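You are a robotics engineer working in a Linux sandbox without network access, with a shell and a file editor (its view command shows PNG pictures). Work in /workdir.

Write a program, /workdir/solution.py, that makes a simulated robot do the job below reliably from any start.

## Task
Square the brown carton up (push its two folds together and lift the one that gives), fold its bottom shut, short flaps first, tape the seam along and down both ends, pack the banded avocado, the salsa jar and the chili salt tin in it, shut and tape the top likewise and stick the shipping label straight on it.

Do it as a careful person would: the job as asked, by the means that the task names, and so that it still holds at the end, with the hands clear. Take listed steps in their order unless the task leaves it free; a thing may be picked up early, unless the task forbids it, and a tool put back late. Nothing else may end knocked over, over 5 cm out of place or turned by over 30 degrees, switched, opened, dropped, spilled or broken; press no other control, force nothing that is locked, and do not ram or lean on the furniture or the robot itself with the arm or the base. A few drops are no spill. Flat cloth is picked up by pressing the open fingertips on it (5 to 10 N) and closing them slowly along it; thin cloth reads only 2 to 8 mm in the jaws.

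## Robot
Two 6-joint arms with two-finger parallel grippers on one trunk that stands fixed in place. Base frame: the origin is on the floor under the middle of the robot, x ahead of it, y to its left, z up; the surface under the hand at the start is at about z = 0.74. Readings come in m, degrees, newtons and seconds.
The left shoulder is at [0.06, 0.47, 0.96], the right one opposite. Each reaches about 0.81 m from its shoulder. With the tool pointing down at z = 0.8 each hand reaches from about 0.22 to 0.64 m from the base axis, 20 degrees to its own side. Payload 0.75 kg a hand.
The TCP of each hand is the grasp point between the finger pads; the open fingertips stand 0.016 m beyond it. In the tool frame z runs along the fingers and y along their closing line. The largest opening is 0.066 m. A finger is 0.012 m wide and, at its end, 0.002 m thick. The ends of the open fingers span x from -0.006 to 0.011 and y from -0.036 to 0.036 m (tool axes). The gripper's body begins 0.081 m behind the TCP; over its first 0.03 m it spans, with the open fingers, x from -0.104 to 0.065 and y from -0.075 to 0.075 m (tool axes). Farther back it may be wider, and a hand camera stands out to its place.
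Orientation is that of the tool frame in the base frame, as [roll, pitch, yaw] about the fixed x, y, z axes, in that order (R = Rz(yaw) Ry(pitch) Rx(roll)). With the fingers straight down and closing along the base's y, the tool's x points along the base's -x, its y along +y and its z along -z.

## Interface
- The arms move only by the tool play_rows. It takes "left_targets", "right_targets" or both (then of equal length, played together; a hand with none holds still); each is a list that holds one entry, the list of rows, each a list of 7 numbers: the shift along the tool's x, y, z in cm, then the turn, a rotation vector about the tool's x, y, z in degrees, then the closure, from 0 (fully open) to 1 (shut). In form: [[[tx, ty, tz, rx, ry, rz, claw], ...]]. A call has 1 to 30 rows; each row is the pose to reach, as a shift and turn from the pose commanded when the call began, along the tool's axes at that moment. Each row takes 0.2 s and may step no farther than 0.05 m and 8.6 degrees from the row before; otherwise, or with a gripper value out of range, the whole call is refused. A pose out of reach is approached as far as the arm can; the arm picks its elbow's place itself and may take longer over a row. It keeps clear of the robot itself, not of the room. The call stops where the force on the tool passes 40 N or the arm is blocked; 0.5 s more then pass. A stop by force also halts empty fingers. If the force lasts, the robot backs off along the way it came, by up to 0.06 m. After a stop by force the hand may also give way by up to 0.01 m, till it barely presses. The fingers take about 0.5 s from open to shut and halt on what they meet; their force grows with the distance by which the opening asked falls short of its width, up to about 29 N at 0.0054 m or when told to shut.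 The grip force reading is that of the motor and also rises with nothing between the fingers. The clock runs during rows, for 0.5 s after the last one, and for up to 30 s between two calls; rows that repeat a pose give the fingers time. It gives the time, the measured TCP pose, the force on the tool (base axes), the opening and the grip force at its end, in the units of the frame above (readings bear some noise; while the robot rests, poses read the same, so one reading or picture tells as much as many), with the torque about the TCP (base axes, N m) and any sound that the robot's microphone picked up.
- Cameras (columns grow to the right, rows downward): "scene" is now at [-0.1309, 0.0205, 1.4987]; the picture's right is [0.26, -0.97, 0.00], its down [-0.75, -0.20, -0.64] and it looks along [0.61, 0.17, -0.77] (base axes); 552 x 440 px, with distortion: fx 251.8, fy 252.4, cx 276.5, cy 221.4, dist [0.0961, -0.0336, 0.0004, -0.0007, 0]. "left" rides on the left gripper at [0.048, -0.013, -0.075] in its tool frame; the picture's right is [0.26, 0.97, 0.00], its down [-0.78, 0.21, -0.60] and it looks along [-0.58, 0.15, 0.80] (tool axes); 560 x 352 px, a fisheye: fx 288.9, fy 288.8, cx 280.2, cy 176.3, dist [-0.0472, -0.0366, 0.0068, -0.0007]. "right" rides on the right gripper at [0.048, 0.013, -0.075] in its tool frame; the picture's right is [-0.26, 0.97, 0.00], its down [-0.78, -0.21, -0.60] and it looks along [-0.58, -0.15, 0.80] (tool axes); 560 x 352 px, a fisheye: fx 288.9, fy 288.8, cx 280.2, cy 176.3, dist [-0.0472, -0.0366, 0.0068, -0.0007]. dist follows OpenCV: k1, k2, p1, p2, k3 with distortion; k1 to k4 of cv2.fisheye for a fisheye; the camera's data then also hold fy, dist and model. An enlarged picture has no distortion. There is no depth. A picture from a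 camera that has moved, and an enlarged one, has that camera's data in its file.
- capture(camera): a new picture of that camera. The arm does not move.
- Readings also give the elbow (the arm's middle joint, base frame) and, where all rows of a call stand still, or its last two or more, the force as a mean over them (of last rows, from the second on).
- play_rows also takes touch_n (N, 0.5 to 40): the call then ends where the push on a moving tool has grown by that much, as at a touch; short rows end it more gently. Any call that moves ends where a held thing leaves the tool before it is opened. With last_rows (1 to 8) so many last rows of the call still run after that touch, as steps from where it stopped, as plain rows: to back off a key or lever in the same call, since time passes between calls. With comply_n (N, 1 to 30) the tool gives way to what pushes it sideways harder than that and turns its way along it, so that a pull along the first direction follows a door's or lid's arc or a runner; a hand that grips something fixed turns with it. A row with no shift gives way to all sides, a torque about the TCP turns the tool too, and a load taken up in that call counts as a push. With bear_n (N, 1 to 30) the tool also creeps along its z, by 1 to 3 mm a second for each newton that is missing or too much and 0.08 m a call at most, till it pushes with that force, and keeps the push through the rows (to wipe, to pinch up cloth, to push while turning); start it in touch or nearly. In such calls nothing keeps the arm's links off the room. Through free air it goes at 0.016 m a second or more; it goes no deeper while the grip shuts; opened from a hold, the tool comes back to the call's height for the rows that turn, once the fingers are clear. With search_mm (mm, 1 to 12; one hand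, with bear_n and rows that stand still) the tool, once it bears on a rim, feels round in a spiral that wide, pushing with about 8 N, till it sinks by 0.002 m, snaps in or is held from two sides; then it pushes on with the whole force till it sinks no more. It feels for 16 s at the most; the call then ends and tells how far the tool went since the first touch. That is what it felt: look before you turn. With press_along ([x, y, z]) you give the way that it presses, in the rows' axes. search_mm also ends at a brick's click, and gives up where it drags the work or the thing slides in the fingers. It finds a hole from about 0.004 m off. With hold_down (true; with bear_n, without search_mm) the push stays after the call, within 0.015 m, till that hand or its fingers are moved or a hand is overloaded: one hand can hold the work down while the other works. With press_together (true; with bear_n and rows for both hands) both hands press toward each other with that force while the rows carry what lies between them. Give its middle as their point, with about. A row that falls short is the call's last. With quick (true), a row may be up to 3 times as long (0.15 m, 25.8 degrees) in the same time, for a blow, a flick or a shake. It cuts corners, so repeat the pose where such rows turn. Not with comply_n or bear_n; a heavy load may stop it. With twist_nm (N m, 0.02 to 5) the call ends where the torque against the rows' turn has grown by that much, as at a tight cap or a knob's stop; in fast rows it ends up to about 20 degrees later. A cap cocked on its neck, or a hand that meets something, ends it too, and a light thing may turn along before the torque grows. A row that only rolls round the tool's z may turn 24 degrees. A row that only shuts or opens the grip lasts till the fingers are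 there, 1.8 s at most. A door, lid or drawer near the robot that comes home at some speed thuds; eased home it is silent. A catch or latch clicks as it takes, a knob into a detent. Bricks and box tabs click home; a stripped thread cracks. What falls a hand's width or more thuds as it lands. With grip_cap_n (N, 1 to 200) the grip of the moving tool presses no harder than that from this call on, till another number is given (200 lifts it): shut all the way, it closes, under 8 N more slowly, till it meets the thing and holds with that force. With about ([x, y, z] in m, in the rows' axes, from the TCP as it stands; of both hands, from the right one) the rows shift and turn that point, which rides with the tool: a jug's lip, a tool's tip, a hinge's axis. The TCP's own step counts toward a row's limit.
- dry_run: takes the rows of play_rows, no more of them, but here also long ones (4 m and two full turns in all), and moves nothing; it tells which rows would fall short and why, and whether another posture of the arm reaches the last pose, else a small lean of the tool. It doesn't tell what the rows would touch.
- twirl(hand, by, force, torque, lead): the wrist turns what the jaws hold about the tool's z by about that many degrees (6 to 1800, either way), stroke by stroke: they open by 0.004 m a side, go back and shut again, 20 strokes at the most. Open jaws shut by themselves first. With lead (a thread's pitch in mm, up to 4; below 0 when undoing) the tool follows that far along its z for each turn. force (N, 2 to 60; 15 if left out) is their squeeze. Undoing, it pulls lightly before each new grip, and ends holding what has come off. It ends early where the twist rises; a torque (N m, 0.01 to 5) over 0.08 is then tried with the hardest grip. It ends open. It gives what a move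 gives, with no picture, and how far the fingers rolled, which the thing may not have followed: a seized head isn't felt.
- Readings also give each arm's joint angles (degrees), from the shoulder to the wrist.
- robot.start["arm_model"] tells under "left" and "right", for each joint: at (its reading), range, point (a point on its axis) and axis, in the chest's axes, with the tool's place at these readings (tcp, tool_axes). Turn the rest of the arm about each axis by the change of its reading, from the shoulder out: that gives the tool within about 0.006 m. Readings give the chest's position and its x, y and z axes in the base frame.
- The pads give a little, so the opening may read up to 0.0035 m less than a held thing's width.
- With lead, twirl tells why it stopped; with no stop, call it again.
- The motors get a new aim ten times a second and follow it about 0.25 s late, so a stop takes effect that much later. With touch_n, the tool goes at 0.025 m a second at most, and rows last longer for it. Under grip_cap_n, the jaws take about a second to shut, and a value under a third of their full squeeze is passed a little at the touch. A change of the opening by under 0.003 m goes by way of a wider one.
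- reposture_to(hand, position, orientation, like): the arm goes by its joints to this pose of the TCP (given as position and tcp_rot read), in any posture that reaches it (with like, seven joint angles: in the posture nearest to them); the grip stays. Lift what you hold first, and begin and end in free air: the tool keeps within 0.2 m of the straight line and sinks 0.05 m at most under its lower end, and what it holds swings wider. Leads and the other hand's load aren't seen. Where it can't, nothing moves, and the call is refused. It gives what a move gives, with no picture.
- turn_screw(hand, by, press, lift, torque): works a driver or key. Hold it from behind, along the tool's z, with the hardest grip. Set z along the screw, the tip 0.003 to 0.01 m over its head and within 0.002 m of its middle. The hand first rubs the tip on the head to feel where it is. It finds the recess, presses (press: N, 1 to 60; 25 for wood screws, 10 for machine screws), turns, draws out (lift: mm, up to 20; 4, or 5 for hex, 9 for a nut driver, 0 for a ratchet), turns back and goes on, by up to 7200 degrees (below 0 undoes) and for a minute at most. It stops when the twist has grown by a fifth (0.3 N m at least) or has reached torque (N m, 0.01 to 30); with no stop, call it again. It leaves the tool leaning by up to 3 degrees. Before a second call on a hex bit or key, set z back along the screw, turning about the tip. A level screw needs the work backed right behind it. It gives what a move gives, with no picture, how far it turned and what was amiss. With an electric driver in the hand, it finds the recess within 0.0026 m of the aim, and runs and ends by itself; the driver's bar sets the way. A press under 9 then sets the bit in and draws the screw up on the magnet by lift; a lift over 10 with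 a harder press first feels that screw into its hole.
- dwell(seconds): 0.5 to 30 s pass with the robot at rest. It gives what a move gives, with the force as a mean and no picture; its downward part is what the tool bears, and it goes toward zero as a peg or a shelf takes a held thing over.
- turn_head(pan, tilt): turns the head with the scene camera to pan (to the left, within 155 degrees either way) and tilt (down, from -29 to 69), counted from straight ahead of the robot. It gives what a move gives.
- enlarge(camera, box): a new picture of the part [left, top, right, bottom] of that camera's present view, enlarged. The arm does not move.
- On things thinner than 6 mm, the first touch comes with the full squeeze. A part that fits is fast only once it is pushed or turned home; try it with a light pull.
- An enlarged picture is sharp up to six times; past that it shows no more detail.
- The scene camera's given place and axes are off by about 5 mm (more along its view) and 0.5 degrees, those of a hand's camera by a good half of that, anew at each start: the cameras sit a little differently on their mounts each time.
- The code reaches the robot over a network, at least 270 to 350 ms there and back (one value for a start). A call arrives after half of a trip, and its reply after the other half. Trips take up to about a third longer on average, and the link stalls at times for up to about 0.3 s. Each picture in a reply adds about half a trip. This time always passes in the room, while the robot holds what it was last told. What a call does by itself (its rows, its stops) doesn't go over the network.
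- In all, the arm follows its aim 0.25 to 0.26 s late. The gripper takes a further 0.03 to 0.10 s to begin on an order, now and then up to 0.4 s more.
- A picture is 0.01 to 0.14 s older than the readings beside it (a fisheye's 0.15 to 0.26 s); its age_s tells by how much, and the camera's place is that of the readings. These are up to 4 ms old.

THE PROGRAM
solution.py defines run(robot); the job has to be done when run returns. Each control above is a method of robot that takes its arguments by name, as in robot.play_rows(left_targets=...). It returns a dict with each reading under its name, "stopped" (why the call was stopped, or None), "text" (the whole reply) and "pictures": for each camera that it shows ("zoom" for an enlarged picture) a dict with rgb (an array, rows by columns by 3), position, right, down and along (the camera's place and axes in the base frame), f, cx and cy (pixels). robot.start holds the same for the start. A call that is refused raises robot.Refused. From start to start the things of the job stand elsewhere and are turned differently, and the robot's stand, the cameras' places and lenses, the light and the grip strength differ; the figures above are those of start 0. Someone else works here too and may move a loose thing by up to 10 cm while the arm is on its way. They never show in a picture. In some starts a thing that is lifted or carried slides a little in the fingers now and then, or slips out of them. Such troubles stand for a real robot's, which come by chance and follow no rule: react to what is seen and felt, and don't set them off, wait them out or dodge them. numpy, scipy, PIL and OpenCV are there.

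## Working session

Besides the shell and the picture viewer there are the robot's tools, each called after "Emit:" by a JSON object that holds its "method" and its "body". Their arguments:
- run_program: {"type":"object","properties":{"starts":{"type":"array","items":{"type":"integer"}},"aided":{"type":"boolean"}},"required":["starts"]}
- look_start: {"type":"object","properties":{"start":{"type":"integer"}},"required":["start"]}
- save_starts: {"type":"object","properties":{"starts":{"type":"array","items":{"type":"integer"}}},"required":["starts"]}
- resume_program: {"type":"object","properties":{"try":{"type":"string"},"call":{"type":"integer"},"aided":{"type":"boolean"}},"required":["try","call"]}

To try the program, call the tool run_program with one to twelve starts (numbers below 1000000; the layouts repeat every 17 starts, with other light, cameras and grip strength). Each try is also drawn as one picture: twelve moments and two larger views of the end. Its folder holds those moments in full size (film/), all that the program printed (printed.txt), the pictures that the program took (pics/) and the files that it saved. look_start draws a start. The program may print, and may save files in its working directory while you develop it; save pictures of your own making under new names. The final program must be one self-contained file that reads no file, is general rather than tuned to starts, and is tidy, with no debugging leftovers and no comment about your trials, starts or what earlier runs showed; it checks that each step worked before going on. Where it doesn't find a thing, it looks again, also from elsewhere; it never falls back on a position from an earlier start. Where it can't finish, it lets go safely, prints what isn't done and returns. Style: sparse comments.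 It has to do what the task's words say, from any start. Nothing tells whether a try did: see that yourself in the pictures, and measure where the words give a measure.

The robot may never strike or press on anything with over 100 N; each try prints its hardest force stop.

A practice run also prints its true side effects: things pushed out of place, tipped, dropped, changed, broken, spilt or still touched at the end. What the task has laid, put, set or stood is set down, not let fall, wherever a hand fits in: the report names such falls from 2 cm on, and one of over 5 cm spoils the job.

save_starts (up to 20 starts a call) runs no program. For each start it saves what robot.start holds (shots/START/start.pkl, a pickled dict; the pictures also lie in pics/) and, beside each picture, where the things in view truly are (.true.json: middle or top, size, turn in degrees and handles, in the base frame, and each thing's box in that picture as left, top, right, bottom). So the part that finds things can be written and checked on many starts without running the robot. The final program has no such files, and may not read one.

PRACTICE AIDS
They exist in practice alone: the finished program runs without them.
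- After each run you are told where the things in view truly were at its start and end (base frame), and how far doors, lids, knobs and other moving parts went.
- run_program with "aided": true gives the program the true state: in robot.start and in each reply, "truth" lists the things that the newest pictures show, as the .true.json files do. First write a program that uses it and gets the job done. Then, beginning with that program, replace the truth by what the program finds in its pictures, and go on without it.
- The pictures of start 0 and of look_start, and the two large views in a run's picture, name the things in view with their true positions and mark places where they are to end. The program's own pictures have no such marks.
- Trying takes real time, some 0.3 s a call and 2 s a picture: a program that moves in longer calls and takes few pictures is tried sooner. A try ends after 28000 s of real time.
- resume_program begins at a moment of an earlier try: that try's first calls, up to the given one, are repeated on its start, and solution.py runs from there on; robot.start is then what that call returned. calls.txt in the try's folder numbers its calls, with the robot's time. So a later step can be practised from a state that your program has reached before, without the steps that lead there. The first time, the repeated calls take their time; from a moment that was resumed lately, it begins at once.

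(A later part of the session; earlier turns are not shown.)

Emit:
{"method": "run_program", "body": {"starts": [2,3,4,6], "aided": true}}

```text
start 2: the program ran to its end; ended at 585 s after 265 calls; force stops 0; side effects: none; picture: runs/078_start2/film.png
truly, at the start (base frame, m): brown carton middle [0.379, -0.045, 0.742], turned -72.0 degrees; banded avocado middle [0.366, 0.208, 0.772], turned -95.0 degrees; brown carton inside top [0.337, -0.059, 0.813], turned -72.0 degrees; salsa jar middle [0.441, 0.253, 0.778], turned -95.0 degrees; chili salt tin middle [0.433, 0.164, 0.761], turned -95.0 degrees; shipping label middle [0.558, 0.145, 0.815], turned -108.0 degrees; brown carton left wall middle [0.37, -0.016, 0.748], turned to 2.0 degrees (shut 90.0, open 0.0); brown carton left bottom flap middle [0.291, -0.042, 0.748], turned to 0.0 degrees (shut 90.0, open 0.0); brown carton front bottom flap middle [0.297, -0.071, 0.742], turned to 0.0 degrees (shut 90.0, open 0.0); brown carton left top flap middle [0.449, 0.009, 0.748], turned to 0.0 degrees (shut 90.0, open 0.0); brown carton back wall middle [0.422, -0.178, 0.751], turned to 178.0 degrees (shut 90.0, open 0.0); brown carton front top flap middle [0.461, -0.019, 0.742], turned to 0.0 degrees (shut 90.0, open 0.0); brown carton back bottom flap middle [0.339, -0.205, 0.751], turned to 0.0 degrees (shut 90.0, open 0.0); brown carton back top flap middle [0.504, -0.152, 0.751], turned to 0.0 degrees (shut 90.0, open 0.0); goods tray middle [0.403, 0.212, 0.746], turned -95.0 degrees; label feeder middle [0.583, 0.137, 0.777], turned -108.0 degrees
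truly, at the end (base frame, m): brown carton middle [0.284, -0.037, 0.861], turned -3.0 degrees; banded avocado middle [0.366, 0.208, 0.772], turned -95.0 degrees; brown carton inside top [0.288, 0.035, 0.906], turned -3.0 degrees; salsa jar middle [0.441, 0.253, 0.778], turned -95.0 degrees; chili salt tin middle [0.433, 0.164, 0.761], turned -95.0 degrees; shipping label middle [0.558, 0.145, 0.815], turned -108.0 degrees; red tape gun middle [0.451, -0.611, 0.769], turned 6.0 degrees; brown carton back wall middle [0.285, 0.107, 0.861], turned to 87.4 degrees (shut 90.0, open 0.0); brown carton back bottom flap middle [0.284, 0.071, 0.912], turned to 89.7 degrees (shut 90.0, open 0.0); goods tray middle [0.403, 0.212, 0.746], turned -95.0 degrees
truly, parts that move: brown carton left wall turns from 90 (shut) to 0 (open) degrees: 2 at the start, 2 to 131.8 on the way, 92.6 at the end; brown carton left bottom flap turns from 90 (shut) to 0 (open) degrees: 0 at the start, 0 to 120.2 on the way, 89.7 at the end; brown carton front bottom flap turns from 90 (shut) to 0 (open) degrees: 0 at the start, -5.1 to 90.3 on the way, 89.7 at the end; brown carton left top flap turns from 90 (shut) to 0 (open) degrees: 0 at the start, 0 to 0 on the way, -0 at the end; brown carton back wall turns from 90 (shut) to 0 (open) degrees: 178 at the start, 48.2 to 178 on the way, 87.4 at the end; brown carton front top flap turns from 90 (shut) to 0 (open) degrees: 0 at the start, -0.9 to 6.9 on the way, 0.1 at the end; brown carton back bottom flap turns from 90 (shut) to 0 (open) degrees: 0 at the start, -11.2 to 90.3 on the way, 89.7 at the end; brown carton back top flap turns from 90 (shut) to 0 (open) degrees: 0 at the start, -6.1 to 3.5 on the way, 0.7 at the end

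start 3: the program ran to its end; ended at 421 s after 199 calls; force stops 0; side effects: none; picture: runs/078_start3/film.png
truly, at the start (base frame, m): brown carton middle [0.421, -0.008, 0.742], turned -86.0 degrees; banded avocado middle [0.43, 0.184, 0.772], turned -7.0 degrees; brown carton inside top [0.376, -0.012, 0.813], turned -86.0 degrees; salsa jar middle [0.386, 0.259, 0.778], turned -7.0 degrees; chili salt tin middle [0.475, 0.249, 0.761], turned -7.0 degrees; shipping label middle [0.614, 0.235, 0.815], turned -94.0 degrees; brown carton back bottom flap middle [0.345, -0.154, 0.751], turned to 0.0 degrees (shut 90.0, open 0.0); brown carton front bottom flap middle [0.335, -0.015, 0.742], turned to 0.0 degrees (shut 90.0, open 0.0); brown carton left bottom flap middle [0.336, 0.016, 0.748], turned to 0.0 degrees (shut 90.0, open 0.0); brown carton back wall middle [0.431, -0.148, 0.751], turned to 178.0 degrees (shut 90.0, open 0.0); brown carton left wall middle [0.419, 0.022, 0.748], turned to 2.0 degrees (shut 90.0, open 0.0); goods tray middle [0.427, 0.22, 0.746], turned -7.0 degrees; brown carton back top flap middle [0.517, -0.141, 0.751], turned to 0.0 degrees (shut 90.0, open 0.0); brown carton left top flap middle [0.501, 0.028, 0.748], turned to 0.0 degrees (shut 90.0, open 0.0); brown carton front top flap middle [0.507, -0.002, 0.742], turned to 0.0 degrees (shut 90.0, open 0.0); label feeder middle [0.64, 0.233, 0.777], turned -94.0 degrees
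truly, at the end (base frame, m): brown carton middle [0.354, -0.214, 0.861], turned -28.0 degrees; banded avocado middle [0.43, 0.184, 0.772], turned -7.0 degrees; brown carton inside top [0.388, -0.15, 0.906], turned -28.0 degrees; salsa jar middle [0.386, 0.259, 0.778], turned -7.0 degrees; chili salt tin middle [0.475, 0.249, 0.761], turned -7.0 degrees; shipping label middle [0.614, 0.235, 0.815], turned -94.0 degrees; brown carton front bottom flap middle [0.365, -0.194, 0.94], turned to 39.6 degrees (shut 90.0, open 0.0); brown carton right bottom flap middle [0.447, -0.182, 0.911], turned to 85.2 degrees (shut 90.0, open 0.0); brown carton left bottom flap middle [0.33, -0.12, 0.911], turned to 86.1 degrees (shut 90.0, open 0.0); brown carton right wall middle [0.478, -0.198, 0.861], turned to 89.5 degrees (shut 90.0, open 0.0); red tape gun middle [0.491, -0.37, 0.769], turned 11.0 degrees; brown carton front top flap middle [0.354, -0.213, 0.775], turned to 0.9 degrees (shut 90.0, open 0.0); brown carton back bottom flap middle [0.414, -0.105, 0.942], turned to 32.8 degrees (shut 90.0, open 0.0); brown carton left wall middle [0.299, -0.102, 0.861], turned to 89.5 degrees (shut 90.0, open 0.0); goods tray middle [0.427, 0.22, 0.746], turned -7.0 degrees; brown carton right top flap middle [0.478, -0.199, 0.779], turned to -0.0 degrees (shut 90.0, open 0.0)
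truly, parts that move: brown carton back bottom flap turns from 90 (shut) to 0 (open) degrees: 0 at the start, -11.7 to 83.9 on the way, 32.8 at the end; brown carton front bottom flap turns from 90 (shut) to 0 (open) degrees: 0 at the start, -3 to 81.2 on the way, 39.6 at the end; brown carton left bottom flap turns from 90 (shut) to 0 (open) degrees: 0 at the start, 0 to 115.1 on the way, 86.1 at the end; brown carton back wall turns from 90 (shut) to 0 (open) degrees: 178 at the start, 47.8 to 178 on the way, 90.5 at the end; brown carton left wall turns from 90 (shut) to 0 (open) degrees: 2 at the start, 2 to 132.2 on the way, 89.5 at the end; brown carton back top flap turns from 90 (shut) to 0 (open) degrees: 0 at the start, -0.3 to 11.9 on the way, 1.3 at the end; brown carton left top flap turns from 90 (shut) to 0 (open) degrees: 0 at the start, 0 to 0 on the way, 0 at the end; brown carton front top flap turns from 90 (shut) to 0 (open) degrees: 0 at the start, -0.3 to 4.5 on the way, 0.9 at the end

start 4: the program ran to its end; ended at 672 s after 301 calls; force stops 1, the hardest at 40 N; side effects: none; picture: runs/078_start4/film.png
truly, at the start (base frame, m): brown carton middle [0.421, -0.201, 0.742], turned -65.0 degrees; banded avocado middle [0.355, 0.155, 0.772], turned -94.0 degrees; brown carton inside top [0.38, -0.22, 0.813], turned -65.0 degrees; salsa jar middle [0.429, 0.202, 0.778], turned -94.0 degrees; chili salt tin middle [0.423, 0.112, 0.761], turned -94.0 degrees; shipping label middle [0.551, 0.036, 0.815], turned -82.0 degrees; goods tray middle [0.392, 0.16, 0.746], turned -94.0 degrees; brown carton left bottom flap middle [0.333, -0.209, 0.748], turned to 0.0 degrees (shut 90.0, open 0.0); brown carton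 front bottom flap middle [0.343, -0.238, 0.742], turned to 0.0 degrees (shut 90.0, open 0.0); brown carton left wall middle [0.408, -0.174, 0.748], turned to 2.0 degrees (shut 90.0, open 0.0); brown carton back bottom flap middle [0.401, -0.365, 0.751], turned to 0.0 degrees (shut 90.0, open 0.0); label feeder middle [0.576, 0.039, 0.777], turned -82.0 degrees; brown carton back wall middle [0.48, -0.328, 0.751], turned to 178.0 degrees (shut 90.0, open 0.0); brown carton left top flap middle [0.483, -0.14, 0.748], turned to 0.0 degrees (shut 90.0, open 0.0); brown carton front top flap middle [0.499, -0.165, 0.742], turned to 0.0 degrees (shut 90.0, open 0.0); brown carton back top flap middle [0.558, -0.292, 0.751], turned to 0.0 degrees (shut 90.0, open 0.0)
truly, at the end (base frame, m): brown carton middle [0.27, 0.054, 0.911], turned 44.0 degrees; banded avocado middle [0.355, 0.155, 0.772], turned -94.0 degrees; brown carton inside top [0.255, 0.102, 0.843], turned 44.0 degrees; salsa jar middle [0.429, 0.202, 0.778], turned -94.0 degrees; chili salt tin middle [0.423, 0.112, 0.761], turned -94.0 degrees; shipping label middle [0.551, 0.036, 0.815], turned -82.0 degrees; red tape gun middle [0.442, -0.536, 0.769], turned 9.0 degrees; brown carton right wall middle [0.354, 0.135, 0.873], turned to 92.2 degrees (shut 90.0, open 0.0); linen caddy middle [0.537, 0.52, 0.764], turned -90.0 degrees; brown carton front bottom flap middle [0.242, 0.099, 0.877], turned to 89.4 degrees (shut 90.0, open 0.0); caddy knob middle [0.395, 0.737, 0.761], turned -90.0 degrees
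truly, parts that move: brown carton left bottom flap turns from 90 (shut) to 0 (open) degrees: 0 at the start, 0 to 118.4 on the way, 89.7 at the end; brown carton front bottom flap turns from 90 (shut) to 0 (open) degrees: 0 at the start, 0 to 90.3 on the way, 89.4 at the end; brown carton left wall turns from 90 (shut) to 0 (open) degrees: 2 at the start, 2 to 134 on the way, 92.4 at the end; brown carton back bottom flap turns from 90 (shut) to 0 (open) degrees: 0 at the start, -13.2 to 90.3 on the way, 89.5 at the end; brown carton back wall turns from 90 (shut) to 0 (open) degrees: 178 at the start, 46 to 178 on the way, 87.6 at the end; brown carton left top flap turns from 90 (shut) to 0 (open) degrees: 0 at the start, -0.1 to 0.9 on the way, 0.9 at the end; brown carton front top flap turns from 90 (shut) to 0 (open) degrees: 0 at the start, -0.5 to 7.9 on the way, 1.1 at the end; brown carton back top flap turns from 90 (shut) to 0 (open) degrees: 0 at the start, -7.1 to 3.4 on the way, 0 at the end

start 6: the program ran to its end; ended at 645 s after 287 calls; force stops 3, the hardest at 40 N; side effects: none; picture: runs/078_start6/film.png
truly, at the start (base frame, m): brown carton middle [0.39, -0.112, 0.742], turned -107.0 degrees; banded avocado middle [0.333, 0.13, 0.772], turned -97.0 degrees; brown carton inside top [0.347, -0.099, 0.813], turned -107.0 degrees; salsa jar middle [0.408, 0.174, 0.778], turned -97.0 degrees; chili salt tin middle [0.398, 0.085, 0.761], turned -97.0 degrees; shipping label middle [0.537, 0.163, 0.815], turned -115.0 degrees; brown carton left bottom flap middle [0.32, -0.059, 0.748], turned to 0.0 degrees (shut 90.0, open 0.0); brown carton front bottom flap middle [0.307, -0.086, 0.742], turned to 0.0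 degrees (shut 90.0, open 0.0); brown carton left wall middle [0.399, -0.083, 0.748], turned to 2.0 degrees (shut 90.0, open 0.0); brown carton back bottom flap middle [0.266, -0.22, 0.751], turned to 0.0 degrees (shut 90.0, open 0.0); brown carton back wall middle [0.348, -0.246, 0.751], turned to 178.0 degrees (shut 90.0, open 0.0); brown carton left top flap middle [0.477, -0.108, 0.748], turned to 0.0 degrees (shut 90.0, open 0.0); brown carton front top flap middle [0.472, -0.138, 0.742], turned to 0.0 degrees (shut 90.0, open 0.0); brown carton back top flap middle [0.43, -0.271, 0.751], turned to 0.0 degrees (shut 90.0, open 0.0); goods tray middle [0.369, 0.133, 0.746], turned -97.0 degrees; label feeder middle [0.56, 0.152, 0.777], turned -115.0 degrees
truly, at the end (base frame, m): brown carton middle [0.321, -0.292, 0.844], turned 87.0 degrees; banded avocado middle [0.334, 0.135, 0.772], turned -97.0 degrees; brown carton inside top [0.28, -0.218, 0.843], turned 87.0 degrees; salsa jar middle [0.41, 0.178, 0.778], turned -97.0 degrees; chili salt tin middle [0.399, 0.088, 0.761], turned -97.0 degrees; shipping label middle [0.537, 0.163, 0.815], turned -115.0 degrees; brown carton right wall middle [0.325, -0.219, 0.945], turned to 89.7 degrees (shut 90.0, open 0.0); brown carton right bottom flap middle [0.278, -0.217, 0.91], turned to 89.8 degrees (shut 90.0, open 0.0); brown carton right top flap middle [0.407, -0.224, 0.939], turned to 10.6 degrees (shut 90.0, open 0.0); brown carton front top flap middle [0.407, -0.297, 0.844], turned to -1.2 degrees (shut 90.0, open 0.0); brown carton front bottom flap middle [0.273, -0.254, 0.844], turned to 90.1 degrees (shut 90.0, open 0.0); brown carton back bottom flap middle [0.276, -0.181, 0.844], turned to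 90.1 degrees (shut 90.0, open 0.0); red tape gun middle [0.441, -0.645, 0.769], turned 4.0 degrees; brown carton left bottom flap middle [0.278, -0.218, 0.777], turned to 89.8 degrees (shut 90.0, open 0.0); brown carton back wall middle [0.329, -0.148, 0.843], turned to 90.3 degrees (shut 90.0, open 0.0); brown carton back top flap middle [0.415, -0.153, 0.843], turned to 0.3 degrees (shut 90.0, open 0.0)
truly, parts that move: brown carton left bottom flap turns from 90 (shut) to 0 (open) degrees: 0 at the start, 0 to 117.3 on the way, 89.8 at the end; brown carton front bottom flap turns from 90 (shut) to 0 (open) degrees: 0 at the start, -2.5 to 90.3 on the way, 90.1 at the end; brown carton left wall turns from 90 (shut) to 0 (open) degrees: 2 at the start, 2 to 132.4 on the way, 89.7 at the end; brown carton back bottom flap turns from 90 (shut) to 0 (open) degrees: 0 at the start, -16.7 to 90.3 on the way, 90.1 at the end; brown carton back wall turns from 90 (shut) to 0 (open) degrees: 178 at the start, 47.6 to 178 on the way, 90.3 at the end; brown carton left top flap turns from 90 (shut) to 0 (open) degrees: 0 at the start, 0 to 0 on the way, -0 at the end; brown carton front top flap turns from 90 (shut) to 0 (open) degrees: 0 at the start, -8.8 to 7 on the way, -1.2 at the end; brown carton back top flap turns from 90 (shut) to 0 (open) degrees: 0 at the start, -6.8 to 3.7 on the way, 0.3 at the end
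```

```bash
cd /workdir; grep -v '^  look' runs/078_start2/log.txt | cut -c1-165 | sed -n '9,90p'
```

```text
  feel True r(451,-271,745)e(-0,-0,-0)F(10,-0,-2) C(376,-35,742) y-72 t0 w=2
  close_in l(346,64,743)e(-2,2,-0)F(-3,5,30) r(451,-271,745)e(-0,-0,-0)F(10,-0,-2) C(376,-35,742) y-72 t0 w=2
  lift8 l(344,70,743)e(-2,5,0)F(1,1,20) r(444,-265,762)e(-6,3,-3)F(10,-8,-6) C(373,-30,746) y-73 t2 w=3
  lift34 l(345,69,743)e(-1,5,0)F(-7,14,1) r(441,-241,824)e(-2,6,0)F(3,-8,-2) C(376,-31,742) y-72 t0 w=36
  lift90 l(352,27,775)e(-4,-2,-1)F(4,-5,-6) r(414,-166,881)e(-7,8,-4)F(-2,-2,6) C(386,-79,742) y-71 t0 w=96
  overbend l(293,470,1062)e(-2,-0,-0)F(1,0,0) r(438,-226,932)e(1,-0,-3)F(1,1,-5) C(385,-76,742) y-72 t0 w=88
  open_flat True
  carton (339,-96,814) y-72.2 s-2.0 (-2,1,-0,-1) 0.56  | w=88
MARK square_up call 127 t 223 16:32:59
  release r(443,-97,940)e(-0,-0,-0)F(2,2,-2) C(356,-208,861) y-27 t90 w=79
  carton (402,-152,912) y-27.7 s-11.1 (-2,0,0,-2) 0.59 err(2,-1) y-0.2 |  w=79
MARK turn_bottom_up call 139 t 257 16:33:21
  start_short_flap l(292,470,1063)e(-2,-0,0)F(-0,0,0) r(494,-200,1027)e(0,2,-3)F(2,3,-5) C(356,-203,861) y-27 t90 rb=19 w=82
  carton (399,-146,912) y-27.6 s-8.3 (19,-2,-1,1) 0.59 err(3,-3) y-0.4 |  rb=19 w=82
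  start_short_flap l(292,470,1063)e(-2,-0,0)F(0,0,1) r(309,-97,1031)e(2,0,2)F(2,2,-4) C(361,-206,861) y-28 t90 lb=22 w=84 rb=19
  carton (404,-149,912) y-28.8 s-6.9 (20,-3,18,-3) 0.59 err(3,-3) y-0.7 |  rb=19 lb=22 w=84
  press_short_flaps l(292,469,1063)e(-2,-1,1)F(5,-0,2) r(294,-469,1063)e(-0,1,0)F(6,0,4) C(367,-213,861) y-26 t90 rb=61 lb=70 w=87
  carton (403,-151,912) y-26.4 s-3.5 (62,-2,71,-1) 0.61 err(1,-2) y-0.4 |  rb=61 lb=70 w=87
  carton (403,-152,912) y-26.3 s-3.7 (23,-3,27,-2) 0.53 err(2,-3) y-0.4 |  rb=61 lb=70 w=87
  press_short_flaps l(293,468,1063)e(-1,-2,0)F(6,-1,3) r(395,-182,892)e(-0,-4,-6)F(0,-1,5) C(367,-215,861) y-26 t90 rb=109 lb=91 w=88 ft=2
  carton (406,-154,912) y-26.8 s-2.7 (98,-2,98,-2) 0.57 err(5,-3) y-0.9 |  rb=109 lb=91 w=88 ft=2
  carton (407,-155,912) y-26.8 s-2.7 (98,-2,55,-3) 0.54 err(7,-3) y-0.9 |  rb=109 lb=91 w=88 ft=2
  carton (407,-154,912) y-26.5 s-3.6 (51,-2,98,-2) 0.55 err(6,-2) y-0.5 |  rb=109 lb=91 w=88 ft=2
  fold_long_flap l(364,-140,951)e(-1,-1,0)F(-4,4,7) r(395,-183,891)e(0,-5,-7)F(-0,0,4) C(366,-215,861) y-26 t90 lb=91 kb=58 rb=110 w=87 ft=2
  carton (401,-145,912) y-26.8 s-5.5 (86,46,86,-1) 0.58 err(1,-2) y-0.4 |  rb=88 lb=83 w=87 kb=44
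  carton (402,-145,912) y-26.8 s-4.2 (60,-8,85,-1) 0.45 err(2,-2) y-0.5 |  rb=88 lb=83 w=87 kb=44
  fold_long_flap l(290,468,1062)e(-4,-2,-0)F(2,-1,0) r(395,-144,921)e(0,-2,-5)F(2,0,5) C(358,-221,860) y-27 t85 kb=38 fb=86 lb=89 rb=89 w=90 ft=7
  carton (397,-144,912) y-27.5 s-5.1 (86,40,86,40) 0.58 err(-0,-1) y-0.4 |  fb=42 rb=86 lb=86 w=89 ft=2 kb=38
  carton (398,-145,912) y-27.6 s-4.6 (86,41,86,-7) 0.51 err(0,-1) y-0.4 |  fb=42 rb=86 lb=86 w=89 ft=2 kb=38
MARK fold_bottom call 208 t 433 16:35:24
  pinch 21.6 r(399,-636,758)e(1,-2,-0)F(-1,-0,4) C(364,-207,861) y-27 t90 ft=2
  gunfit 0.85 goal (420,-333,893) est (419,-332,890) true (426,-332,888) dR (-0,0,1) grip (-55,-16,1) F (-0,0,-0) g21.6 C(364,-207,861) y-27 t90 fb=42 kb=38 lb=86 ft
  sight_gun True
  hold_flaps_shut l(342,-116,917)e(-2,1,-2)F(1,-6,19) r(439,-360,1066)e(0,1,-6)F(-1,0,-2) C(366,-205,861) y-27 t90 lb=90 w=90 kb=90 fb=90 kt=2
   t goal (140,-0,-50) est (139,2,-49) true (143,10,-51) dR (2,0,1) grip (-54,-19,2) F (-16,-3,-8) g21.6 C(365,-206,861) y-27 t90 lb=90 w=90 kb=90 fb=90 kt=2
   #235 heard: rip
   t goal (116,0,-36) est (95,4,-41) true (115,8,-52) dR (0,-1,6) grip (-55,-18,1) F (27,2,-1) g23.2 C(365,-206,861) y-27 t90 lb=90 w=90 kb=90 fb=90 kt=2
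   #236 heard: rip
   t goal (83,-0,20) est (92,-3,14) true (107,-4,6) dR (-3,-1,5) grip (-56,-18,1) F (20,4,3) g22.4 C(365,-206,861) y-27 t90 lb=90 w=90 kb=90 fb=90 kt=2
   #237 heard: rip
   t goal (-10,-0,12) est (53,-24,-5) true (111,-53,0) dR (-19,-9,14) grip (-58,-19,-2) F (23,0,-1) g29.2 C(350,-213,864) y-29 t90 lb=90 w=90 kb=90 fb=90 ft=7 kt=-6
   #239 heard: snap
   t goal (-74,-0,12) est (-52,-7,7) true (-30,-18,10) dR (1,-3,5) grip (-63,-18,-5) F (5,-9,-4) g22.4 C(261,-102,884) y-20 t91 w=90 fb=90 kb=90 lb=90
   t goal (-119,-0,-12) est (-118,-2,-16) true (-109,-11,-20) dR (-1,-2,-1) grip (-64,-19,-5) F (0,-1,1) g21.6 C(287,-59,861) y0 t90 lb=90 fb=90 w=93 kb=90
   t goal (-116,-0,-58) est (-88,-8,-55) true (-79,-17,-58) dR (-1,-2,-0) grip (-63,-19,-5) F (-1,0,0) g21.6 C(285,-40,861) y-2 t90 lb=90 w=93 fb=90 kb=90
   t goal (-116,-0,-62) est (-81,-8,-60) true (-74,-19,-66) dR (-1,-3,-0) grip (-64,-20,-5) F (-0,11,-6) g21.6 C(284,-37,861) y-3 t90 fb=90 lb=90 kb=90 w=93
   t goal (-151,-0,40) est (-152,-0,37) true (-145,-12,29) dR (-1,-3,-0) grip (-65,-20,-5) F (-1,3,-8) g21.6 C(284,-37,861) y-3 t90 fb=90 kb=90 w=93 lb=90
  run_tape False
  release r(403,-640,756)e(2,-1,1)F(1,-2,-7) C(284,-37,861) y-3 t90 w=93 kb=90
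  carton (403,-150,912) y-25.4 s-4.0 (86,40,86,47) 0.17  |  w=93 kb=90
  carton (405,-151,912) y-25.4 s-3.9 (90,90,90,90) 0.17  |  w=93 kb=90
  carton (468,-71,912) y-44.3 s-9.0 (86,35,86,23) 0.26  |  w=93 kb=90
  carton (387,-118,912) y-3.1 s0.7 (90,90,90,90) 0.31  |  w=93 kb=90
  carton (538,-48,912) y-17.3 s-6.5 (86,37,86,40) 0.22  |  w=93 kb=90
  carton (287,35,912) y-2.9 s0.8 (90,90,90,90) 0.40  |  w=93 kb=90
FAILED tape_bottom Failed('the carton was not found') 
 l(292,470,1061)e(-2,0,-2)F(2,-0,1) r(295,-470,1064)e(1,-0,2)F(2,-1,-5) C(284,-37,861) y-3 t90 w=93 kb=90
```

```bash
cd /workdir && grep -v '^  look' runs/078_start3/log.txt | cut -c1-165 | sed -n '/MARK turn_bottom_up/,$p' | head -60
```

```text
MARK turn_bottom_up call 127 t 235 16:33:01
  start_short_flap l(291,471,1063)e(-3,1,1)F(0,-0,-0) r(490,-194,1028)e(2,-0,-2)F(0,-1,-5) C(345,-200,861) y-28 t90 rb=19 w=82
  carton (393,-140,912) y-28.5 s-8.7 (20,-2,-1,-2) 0.60 err(6,2) y-0.0 |  rb=19 w=82
  start_short_flap l(291,471,1063)e(-3,1,1)F(0,-1,0) r(302,-89,1032)e(0,0,2)F(1,0,-5) C(353,-205,861) y-28 t90 lb=18 w=83 rb=19
  carton (402,-146,912) y-28.8 s-7.6 (22,-2,15,-2) 0.60 err(6,0) y-0.1 |  rb=19 lb=18 w=83
  press_short_flaps l(292,469,1064)e(-2,-1,1)F(4,-1,2) r(294,-470,1064)e(-0,-0,2)F(5,-0,5) C(361,-213,861) y-26 t90 rb=64 lb=67 w=87
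  carton (400,-148,912) y-26.1 s-4.0 (67,-1,69,-1) 0.63 err(5,1) y-0.1 |  rb=64 lb=67 w=87
  carton (402,-150,912) y-25.6 s-2.7 (20,-3,25,1) 0.54 err(7,-1) y+0.3 |  rb=64 lb=67 w=87
  press_short_flaps l(294,468,1064)e(0,-2,2)F(6,-1,3) r(395,-178,892)e(2,-4,-6)F(-1,1,6) C(361,-215,861) y-26 t90 rb=108 lb=95 w=87 ft=2
  carton (400,-150,912) y-26.0 s-4.0 (98,-2,98,0) 0.59 err(5,1) y-0.1 |  rb=108 lb=95 w=87 ft=2
  carton (402,-151,912) y-26.0 s-5.5 (98,-2,52,-2) 0.56 err(7,1) y-0.1 |  rb=108 lb=95 w=87 ft=2
  carton (400,-150,912) y-25.8 s-4.8 (46,-2,98,-1) 0.57 err(4,2) y+0.1 |  rb=108 lb=95 w=87 ft=2
  fold_long_flap l(370,-137,967)e(6,-0,16)F(-1,2,13) r(395,-179,891)e(2,-5,-7)F(0,0,4) C(360,-216,861) y-26 t90 rb=109 kb=30 lb=94 w=87 ft=2
  carton (398,-143,912) y-27.8 s-3.9 (86,42,86,1) 0.56 err(4,2) y+0.1 |  rb=88 lb=83 w=87 kb=40
  carton (398,-144,912) y-27.3 s-4.0 (90,-5,84,3) 0.51 err(4,0) y+0.5 |  rb=88 lb=83 w=87 kb=40
  fold_long_flap l(291,472,1062)e(-3,2,-0)F(2,1,0) r(392,-140,924)e(-2,0,-1)F(2,2,6) C(348,-225,861) y-28 t90 fb=81 kb=33 rb=89 lb=89 w=90 ft=4
  carton (391,-148,912) y-28.0 s-4.8 (86,35,86,38) 0.58 err(2,2) y+0.2 |  fb=40 rb=85 lb=86 w=90 kb=33
  carton (390,-148,912) y-28.1 s-5.3 (86,34,86,-6) 0.51 err(2,2) y+0.1 |  fb=40 rb=85 lb=86 w=90 kb=33
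MARK fold_bottom call 194 t 413 16:34:58
FAILED tape_bottom Failed('the right hand cannot work at [ 0.45 -0.39  0.88]') 
 l(291,472,1062)e(-3,2,-0)F(1,-0,1) r(293,-470,1063)e(-1,-0,1)F(1,0,-4) C(354,-214,861) y-28 t90 fb=40 rb=85 lb=86 w=90 kb=33
```

```bash
cd /workdir && grep -v '^  look' runs/078_start4/log.txt | cut -c1-150 | sed -n '/MARK turn_bottom_up/,$p' | grep -v start_short | sed -n '3,70p'
```

```text
  carton (411,-161,912) y-28.2 s-1.3 (17,-3,22,2) 0.60 err(-2,-3) y+0.5 |  rb=17 lb=24 w=88
  press_short_flaps l(293,469,1063)e(-1,-1,0)F(6,-1,2) r(294,-469,1063)e(-0,1,0)F(6,1,6) C(377,-223,861) y-28 t90 rb=60 lb=69 w=87
  carton (409,-163,912) y-27.9 s-2.9 (61,-3,68,3) 0.62 err(-4,-2) y+0.1 |  rb=60 lb=69 w=87
  carton (409,-164,912) y-27.9 s-2.9 (25,-4,31,3) 0.58 err(-4,-3) y+0.2 |  rb=60 lb=69 w=87
  press_short_flaps l(295,469,1064)e(0,-1,1)F(6,-0,2) r(400,-193,893)e(-0,-3,-5)F(0,2,5) C(376,-224,861) y-28 t90 rb=107 lb=95 w=87 ft=2
  carton (409,-165,912) y-28.0 s-3.0 (98,-3,98,-0) 0.59 err(-4,-3) y+0.0 |  rb=107 lb=95 w=87 ft=2
  carton (409,-165,912) y-28.0 s-3.9 (98,-3,57,-0) 0.58 err(-4,-3) y+0.1 |  rb=107 lb=95 w=87 ft=2
  carton (410,-165,912) y-28.1 s-3.2 (50,-3,98,-1) 0.57 err(-3,-3) y-0.1 |  rb=107 lb=95 w=87 ft=2
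  fold_long_flap l(373,-150,952)e(1,-0,1)F(-4,6,6) r(400,-194,892)e(0,-4,-6)F(2,1,5) C(376,-225,861) y-28 t90 lb=95 kb=60 rb=108 w=87 ft=2
  carton (408,-157,912) y-28.4 s-4.0 (86,44,86,3) 0.58 err(-4,-3) y+0.3 |  rb=88 lb=83 w=87 kb=44
  carton (407,-158,912) y-28.4 s-3.4 (88,-7,84,4) 0.53 err(-4,-4) y+0.3 |  rb=88 lb=83 w=87 kb=44
  fold_long_flap l(292,470,1062)e(-3,0,-1)F(3,0,1) r(404,-158,919)e(0,-2,-6)F(3,2,5) C(365,-232,860) y-30 t84 kb=38 fb=86 lb=89 rb=89 w=90 ft=7
  carton (406,-159,912) y-29.0 s-1.9 (86,38,86,43) 0.59 err(-3,-3) y+0.4 |  fb=42 rb=86 lb=86 w=89 ft=2 kb=38
  carton (406,-159,912) y-29.2 s-2.2 (86,38,86,-6) 0.54 err(-3,-3) y+0.1 |  fb=42 rb=86 lb=86 w=89 ft=2 kb=38
MARK fold_bottom call 197 t 394 16:34:52
  pinch 21.7 r(396,-580,757)e(1,-1,-1)F(-3,0,6) C(373,-218,861) y-30 t90 ft=2 fb=42
  gunfit 0.69 goal (429,-345,895) est (428,-343,893) true (434,-344,891) dR (-2,0,2) grip (-52,-15,4) F (1,1,1) g21.7 C(373,-218,861) y-30 t90 fb=42 k
  sight_gun True
  hold_flaps_shut l(350,-132,919)e(-3,-2,0)F(2,-7,23) r(442,-374,1066)e(-1,2,-6)F(0,-0,-1) C(374,-217,861) y-30 t90 lb=90 w=90 fb=90 kb=90
   t goal (141,-0,-50) est (138,0,-49) true (145,11,-52) dR (3,1,2) grip (-51,-19,4) F (-20,-2,-9) g21.7 C(374,-217,861) y-30 t90 lb=90 w=90 fb=90 kb=
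   #219 heard: rip
   t goal (116,0,-36) est (95,3,-41) true (116,7,-53) dR (-1,-0,7) grip (-53,-19,4) F (25,-1,-0) g22.7 C(374,-217,861) y-30 t90 lb=90 w=90 fb=90 kb=90
   #220 heard: rip, rip
   t goal (83,-0,20) est (89,-2,15) true (107,5,6) dR (1,0,6) grip (-53,-18,4) F (22,3,4) g22.4 C(374,-217,861) y-30 t90 lb=90 w=90 fb=90 kb=90
   t goal (-10,-0,12) est (61,-26,-5) true (112,-46,-3) dR (-15,-7,13) grip (-56,-20,2) F (24,-1,0) g27.3 C(359,-224,864) y-31 t90 lb=90 w=90 fb=90 kb
   #223 heard: snap
   t goal (-74,0,12) est (-55,-7,4) true (-36,-11,3) dR (-1,-1,3) grip (-61,-21,1) F (5,-10,-5) g21.7 C(257,-121,876) y-29 t90 w=93 fb=90 kb=90 lb=90
   t goal (-119,0,-12) est (-115,4,0) true (-99,-1,10) dR (-0,-2,4) grip (-61,-20,2) F (-1,2,6) g22.0 C(266,-111,861) y-26 t90 lb=90 fb=90 kb=90 w=93
   t goal (-116,-0,-58) est (-80,1,-24) true (-58,-15,14) dR (-8,-5,10) grip (-61,-20,1) F (-0,3,10) g24.8 C(266,-111,861) y-26 t90 lb=90 w=93 fb=90 k
   t goal (-116,0,-62) est (-59,-0,-37) true (-19,-22,-13) dR (-10,-6,11) grip (-62,-21,0) F (3,6,5) g25.2 C(266,-111,861) y-26 t90 fb=90 lb=90 kb=90 
   t goal (-151,0,40) est (-152,-0,37) true (-142,-50,36) dR (-1,-14,1) grip (-63,-22,-2) F (0,3,-9) g21.7 C(266,-111,861) y-26 t90 fb=90 kb=90 w=93 l
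  run_tape False
  release r(401,-580,758)e(1,-0,0)F(-2,1,-6) C(266,-111,861) y-26 t90
  carton (425,-129,912) y-37.7 s-2.6 (86,34,86,46) 0.25  |  fb=90 rb=90 w=93
  carton (403,-105,912) y-29.4 s-0.7 (90,90,90,90) 0.23  |  fb=90 rb=90 w=93
  carton (498,-106,912) y-19.2 s-4.3 (86,35,86,50) 0.27  |  fb=90 rb=90 w=93
  carton (488,-113,912) y-16.6 s-7.4 (90,90,90,90) 0.27  |  fb=90 rb=90 w=93
  carton (507,-112,912) y-19.5 s-8.2 (86,33,86,54) 0.27  |  fb=90 rb=90 w=93
  carton (291,-47,912) y-25.4 s0.7 (90,90,90,90) 0.43  |  fb=90 rb=90 w=93
  pinch 21.7 r(412,-577,759)e(3,-2,0)F(-1,2,3) C(266,-111,861) y-26 t90
  gunfit 0.75 goal (310,-239,904) est (309,-239,904) true (319,-241,897) dR (-1,0,2) grip (-49,-18,9) F (5,3,0) g21.7 C(266,-111,861) y-26 t90 rb=90 f
  sight_gun True
  hold_flaps_shut l(236,-19,919)e(-1,2,0)F(-4,5,22) r(341,-262,1071)e(-0,-1,-2)F(2,2,-3) C(265,-116,861) y-26 t90 lb=90 kb=90 w=93 fb=90 rb=90
   t goal (141,-0,-50) est (142,2,-51) true (146,5,-60) dR (-2,-1,1) grip (-49,-20,6) F (-11,-6,-6) g21.7 C(265,-116,861) y-26 t90 lb=90 kb=90 w=93 fb
   t goal (116,0,-36) est (97,1,-42) true (119,4,-60) dR (-2,-1,7) grip (-51,-20,6) F (17,5,-5) g23.1 C(265,-116,861) y-26 t90 lb=90 kb=90 w=92 fb=90 
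   #276 heard: rip
   t goal (83,0,20) est (97,-2,15) true (118,10,-2) dR (5,1,6) grip (-52,-18,8) F (16,6,1) g22.7 C(265,-116,861) y-26 t90 lb=90 kb=90 w=92 fb=90 rb=90
   #277 heard: rip, rip
   t goal (-10,-0,12) est (69,-14,-6) true (123,-29,-9) dR (-14,-6,14) grip (-55,-21,5) F (21,6,1) g26.9 C(265,-116,861) y-26 t90 lb=90 kb=90 w=93 fb=
   #279 heard: snap
   t goal (-74,-0,12) est (2,8,39) true (51,-4,66) dR (-12,-5,14) grip (-56,-21,6) F (13,-7,10) g26.9 C(240,-69,914) y-1 t95 w=90 rb=90 kb=90 fb=90 lb
   #282 stopped in row 7 (right hand): the arm was blocked; the commanded pose is now the measured one
   t goal (-10,12,46) est (-10,12,46) true (38,-29,102) dR (-16,-16,17) grip (-58,-21,6) F (1,11,4) g29.0 C(209,-73,932) y-26 t106 w=93 kb=90 rb=90 lb
  run_tape False
   #291 stopped in row 7 (right hand): the force on the tool passed its limit at 40 N (the readings are from after the stop); the commanded pose is no
  release r(397,-564,748)e(1,0,0)F(2,-0,-7) C(270,54,911) y44 t162 rb=90 w=92 fb=89
  carton (280,2,912) y-23.8 s1.7 (90,90,90,90) 0.18  | 2 w=92 fb=89
  carton (280,2,912) y-23.8 s1.7 (90,90,90,90) 0.18  | 2 w=92 fb=89
  carton (336,49,912) y-45.0 s-0.1 (90,90,90,90) 0.27  | 2 w=92 fb=89
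  carton (336,49,912) y-45.0 s-0.1 (90,90,90,90) 0.27  | 2 w=92 fb=89
  carton (337,44,912) y-52.3 s4.2 (90,90,90,90) 0.28  | 2 w=92 fb=89
  carton (337,44,912) y-52.3 s4.2 (90,90,90,90) 0.28  | 2 w=92 fb=89
FAILED tape_bottom Failed('the carton was not found') 
 l(292,468,1064)e(-0,-0,-0)F(0,1,0) r(294,-470,1065)e(-0,0,3)F(0,-0,-6) C(270,54,911) y44 t162 w=92 fb=89
```

```bash
cd /workdir && grep -v '^  look' runs/078_start6/log.txt | cut -c1-150 | sed -n '/MARK turn_bottom_up/,$p' | grep -v start_short | sed -n '3,70p'
```

```text
  carton (404,-155,912) y-28.8 s-6.8 (25,-5,18,-1) 0.60 err(5,-1) y-0.3 |  rb=22 lb=22 w=85 kb=-3
  press_short_flaps l(294,469,1063)e(-1,-1,1)F(5,0,1) r(294,-469,1064)e(-1,1,1)F(5,0,5) C(366,-220,861) y-25 t90 rb=62 lb=69 w=87 kb=-5
  carton (402,-156,912) y-25.5 s-4.0 (64,-5,70,-0) 0.63 err(2,0) y-0.2 |  rb=62 lb=69 w=87 kb=-5
  carton (403,-158,912) y-24.9 s-2.6 (63,-7,26,0) 0.60 err(3,-1) y+0.4 |  rb=62 lb=69 w=87 kb=-5
  press_short_flaps l(294,469,1064)e(-1,-1,1)F(5,-1,3) r(396,-185,893)e(0,-3,-5)F(-0,1,4) C(366,-223,861) y-26 t90 rb=107 lb=97 w=88 kb=-5
  carton (401,-159,912) y-25.6 s-3.5 (98,-6,98,2) 0.59 err(1,-0) y-0.0 |  rb=107 lb=97 w=88 kb=-5
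  carton (401,-159,912) y-25.4 s-3.7 (98,-7,66,1) 0.55 err(1,-0) y+0.1 |  rb=107 lb=97 w=88 kb=-5
  carton (402,-158,912) y-25.6 s-4.2 (51,-5,98,1) 0.57 err(2,1) y-0.1 |  rb=107 lb=97 w=88 kb=-5
  fold_long_flap l(365,-146,956)e(0,-1,5)F(-2,4,10) r(396,-187,892)e(1,-4,-6)F(-0,-0,3) C(366,-223,861) y-26 t90 lb=96 kb=51 rb=108 w=88
  carton (402,-144,912) y-26.1 s-3.5 (86,45,86,-0) 0.57 err(2,0) y+0.2 |  rb=88 lb=83 w=87 kb=43
  carton (402,-143,912) y-26.2 s-4.8 (88,-9,83,-1) 0.47 err(2,1) y+0.1 |  rb=88 lb=83 w=87 kb=43
  fold_long_flap l(293,469,1063)e(-2,-1,1)F(3,-1,0) r(398,-144,921)e(0,-2,-4)F(2,2,4) C(359,-222,860) y-27 t85 kb=37 fb=85 lb=89 rb=89 w=90 ft=7
  carton (399,-143,912) y-26.6 s-2.9 (86,39,86,41) 0.59 err(1,1) y+0.6 |  fb=42 rb=86 lb=86 w=89 ft=2 kb=37
  carton (398,-142,912) y-26.9 s-4.8 (86,39,86,-6) 0.53 err(-0,1) y+0.3 |  fb=42 rb=86 lb=86 w=89 ft=2 kb=37
MARK fold_bottom call 186 t 384 16:34:38
  pinch 21.7 r(416,-483,759)e(2,-0,1)F(-3,-1,5) C(365,-207,861) y-27 t90 ft=2 fb=42 rb=86 lb=86 w=89
  gunfit 0.86 goal (428,-327,890) est (424,-328,888) true (423,-327,890) dR (2,-1,-1) grip (-55,-18,-3) F (0,1,-0) g21.7 C(365,-207,861) y-27 t90 fb=4
  sight_gun True
  hold_flaps_shut l(343,-118,917)e(-3,-2,-2)F(1,-6,20) r(442,-359,1067)e(-2,-1,-5)F(-1,1,-2) C(366,-205,861) y-27 t90 lb=90 w=90 fb=90 kb=90 kt=2
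   t goal (141,0,-50) est (137,0,-49) true (135,-6,-46) dR (-4,-1,-1) grip (-54,-17,-4) F (-18,-4,-10) g21.7 C(366,-205,861) y-27 t90 lb=90 w=90 fb=90
   #213 heard: rip
   t goal (116,0,-36) est (98,3,-42) true (115,2,-48) dR (0,-1,6) grip (-55,-16,-4) F (25,2,-2) g23.0 C(366,-205,861) y-27 t90 lb=90 w=90 fb=90 kb=90 
   #214 heard: rip
   t goal (84,-0,20) est (82,-1,14) true (86,1,13) dR (2,0,1) grip (-55,-17,-3) F (22,8,4) g21.7 C(366,-205,861) y-27 t90 lb=90 w=90 fb=90 kb=90 kt=2
   #215 heard: rip, rip, rip
   t goal (-10,-0,12) est (-13,-2,9) true (-17,-3,10) dR (0,-1,-1) grip (-56,-17,-4) F (9,5,7) g21.7 C(366,-205,861) y-27 t90 lb=90 w=90 fb=90 kb=90 k
   #217 heard: rip, rip, rip, rip
   t goal (-74,-0,12) est (-73,-3,7) true (-69,-7,10) dR (-0,-1,2) grip (-55,-15,-5) F (0,-7,-2) g22.0 C(366,-205,861) y-27 t90 w=90 kb=90 lb=90 kt=2 
   #220 heard: rip
   t goal (-119,-0,-12) est (-120,-2,-18) true (-122,-6,-20) dR (-1,-1,-1) grip (-55,-17,-5) F (-1,0,-0) g21.7 C(365,-208,861) y-27 t90 kb=90 w=90 lb=
   #221 heard: rip
   t goal (-116,-0,-58) est (-109,-3,-60) true (-116,-6,-69) dR (-1,-0,-3) grip (-56,-17,-6) F (-6,3,0) g22.0 C(365,-208,861) y-27 t90 kb=90 w=90 lb=9
   t goal (-116,0,-62) est (-108,1,-59) true (-124,-5,-67) dR (-0,-1,-5) grip (-55,-17,-5) F (-7,6,-6) g22.2 C(365,-208,861) y-27 t90 kb=90 w=90 lb=90
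   #223 heard: snap
   t goal (-151,-0,40) est (-151,0,39) true (-165,-3,34) dR (-0,-1,-4) grip (-56,-17,-5) F (1,3,-8) g22.2 C(365,-208,861) y-27 t90 kb=90 w=90 lb=90 fb
  run_tape True
  release r(403,-663,759)e(4,-2,5)F(-1,1,-1) C(365,-207,861) y-27 t90
  carton (389,-139,912) y-26.9 s-5.2 (86,54,86,34) 0.37 err(-10,4) y+0.5 |  fb=90 rb=90 lb=90 w=90 kb=90
  carton (400,-143,912) y-26.8 s-2.4 (90,90,90,90) 0.52 err(1,-0) y+0.6 |  fb=90 rb=90 lb=90 w=90 kb=90
  tape_shows True
MARK tape_bottom call 240 t 533 16:36:55
  pinch 0.0 r(441,-255,745)e(3,-13,-17)F(6,-4,15) C(351,-199,861) y-34 t90 kb=90 w=90 lb=90 rb=90 fb=90 ft=3 kt=-7
  release r(437,-260,745)e(-0,-18,-17)F(3,-9,19) C(355,-193,861) y-33 t90 w=90 rb=90 fb=90 kb=90 lb=90
  carton (400,-124,912) y-28.8 s-1.9 (90,90,90,90) 0.52  |  fb=90 rb=90 w=90 lb=90 kb=90
  pinch 2.5 r(428,-225,745)e(-5,-1,-18)F(8,0,18) C(361,-190,862) y-29 t90 kb=90 w=90 lb=90 rb=90 ft=2 fb=90 kt=-3
   #274 stopped in row 5 (right hand): the force on the tool passed its limit at 40 N (the readings are from after the stop); the commanded pose is no
   #275 stopped in row 4 (right hand): the force on the tool passed its limit at 40 N (the readings are from after the stop); the commanded pose is no
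  release r(415,-230,747)e(2,-0,1)F(7,-0,11) C(357,-177,862) y-30 t90 ft=-9 w=90 rb=90 fb=90 kb=90 lb=90
   #278 stopped in row 3 (right hand): the force on the tool passed its limit at 40 N (the readings are from after the stop); the commanded pose is no
  carton (384,-224,814) y-83.2 s1.7 (2,-1,-1,-0) 0.26  |  w=90 rb=90 rt=11 fb=90 kb=90 lb=90
  carton (385,-241,814) y-105.1 s0.2 (11,-0,3,2) 0.32  |  w=90 rb=90 rt=11 fb=90 kb=90 lb=90
  carton (411,-248,814) y-107.0 s0.4 (3,0,3,-2) 0.29  |  w=90 rb=90 rt=11 fb=90 kb=90 lb=90
FAILED turn_over Failed('the carton was not found') 
 l(293,470,1064)e(-0,0,-0)F(1,0,0) r(289,-475,1062)e(-5,-6,-1)F(1,0,-1) C(321,-292,844) y87 t90 w=90 rb=90 rt=11 fb=90 kb=90 lb=90
```

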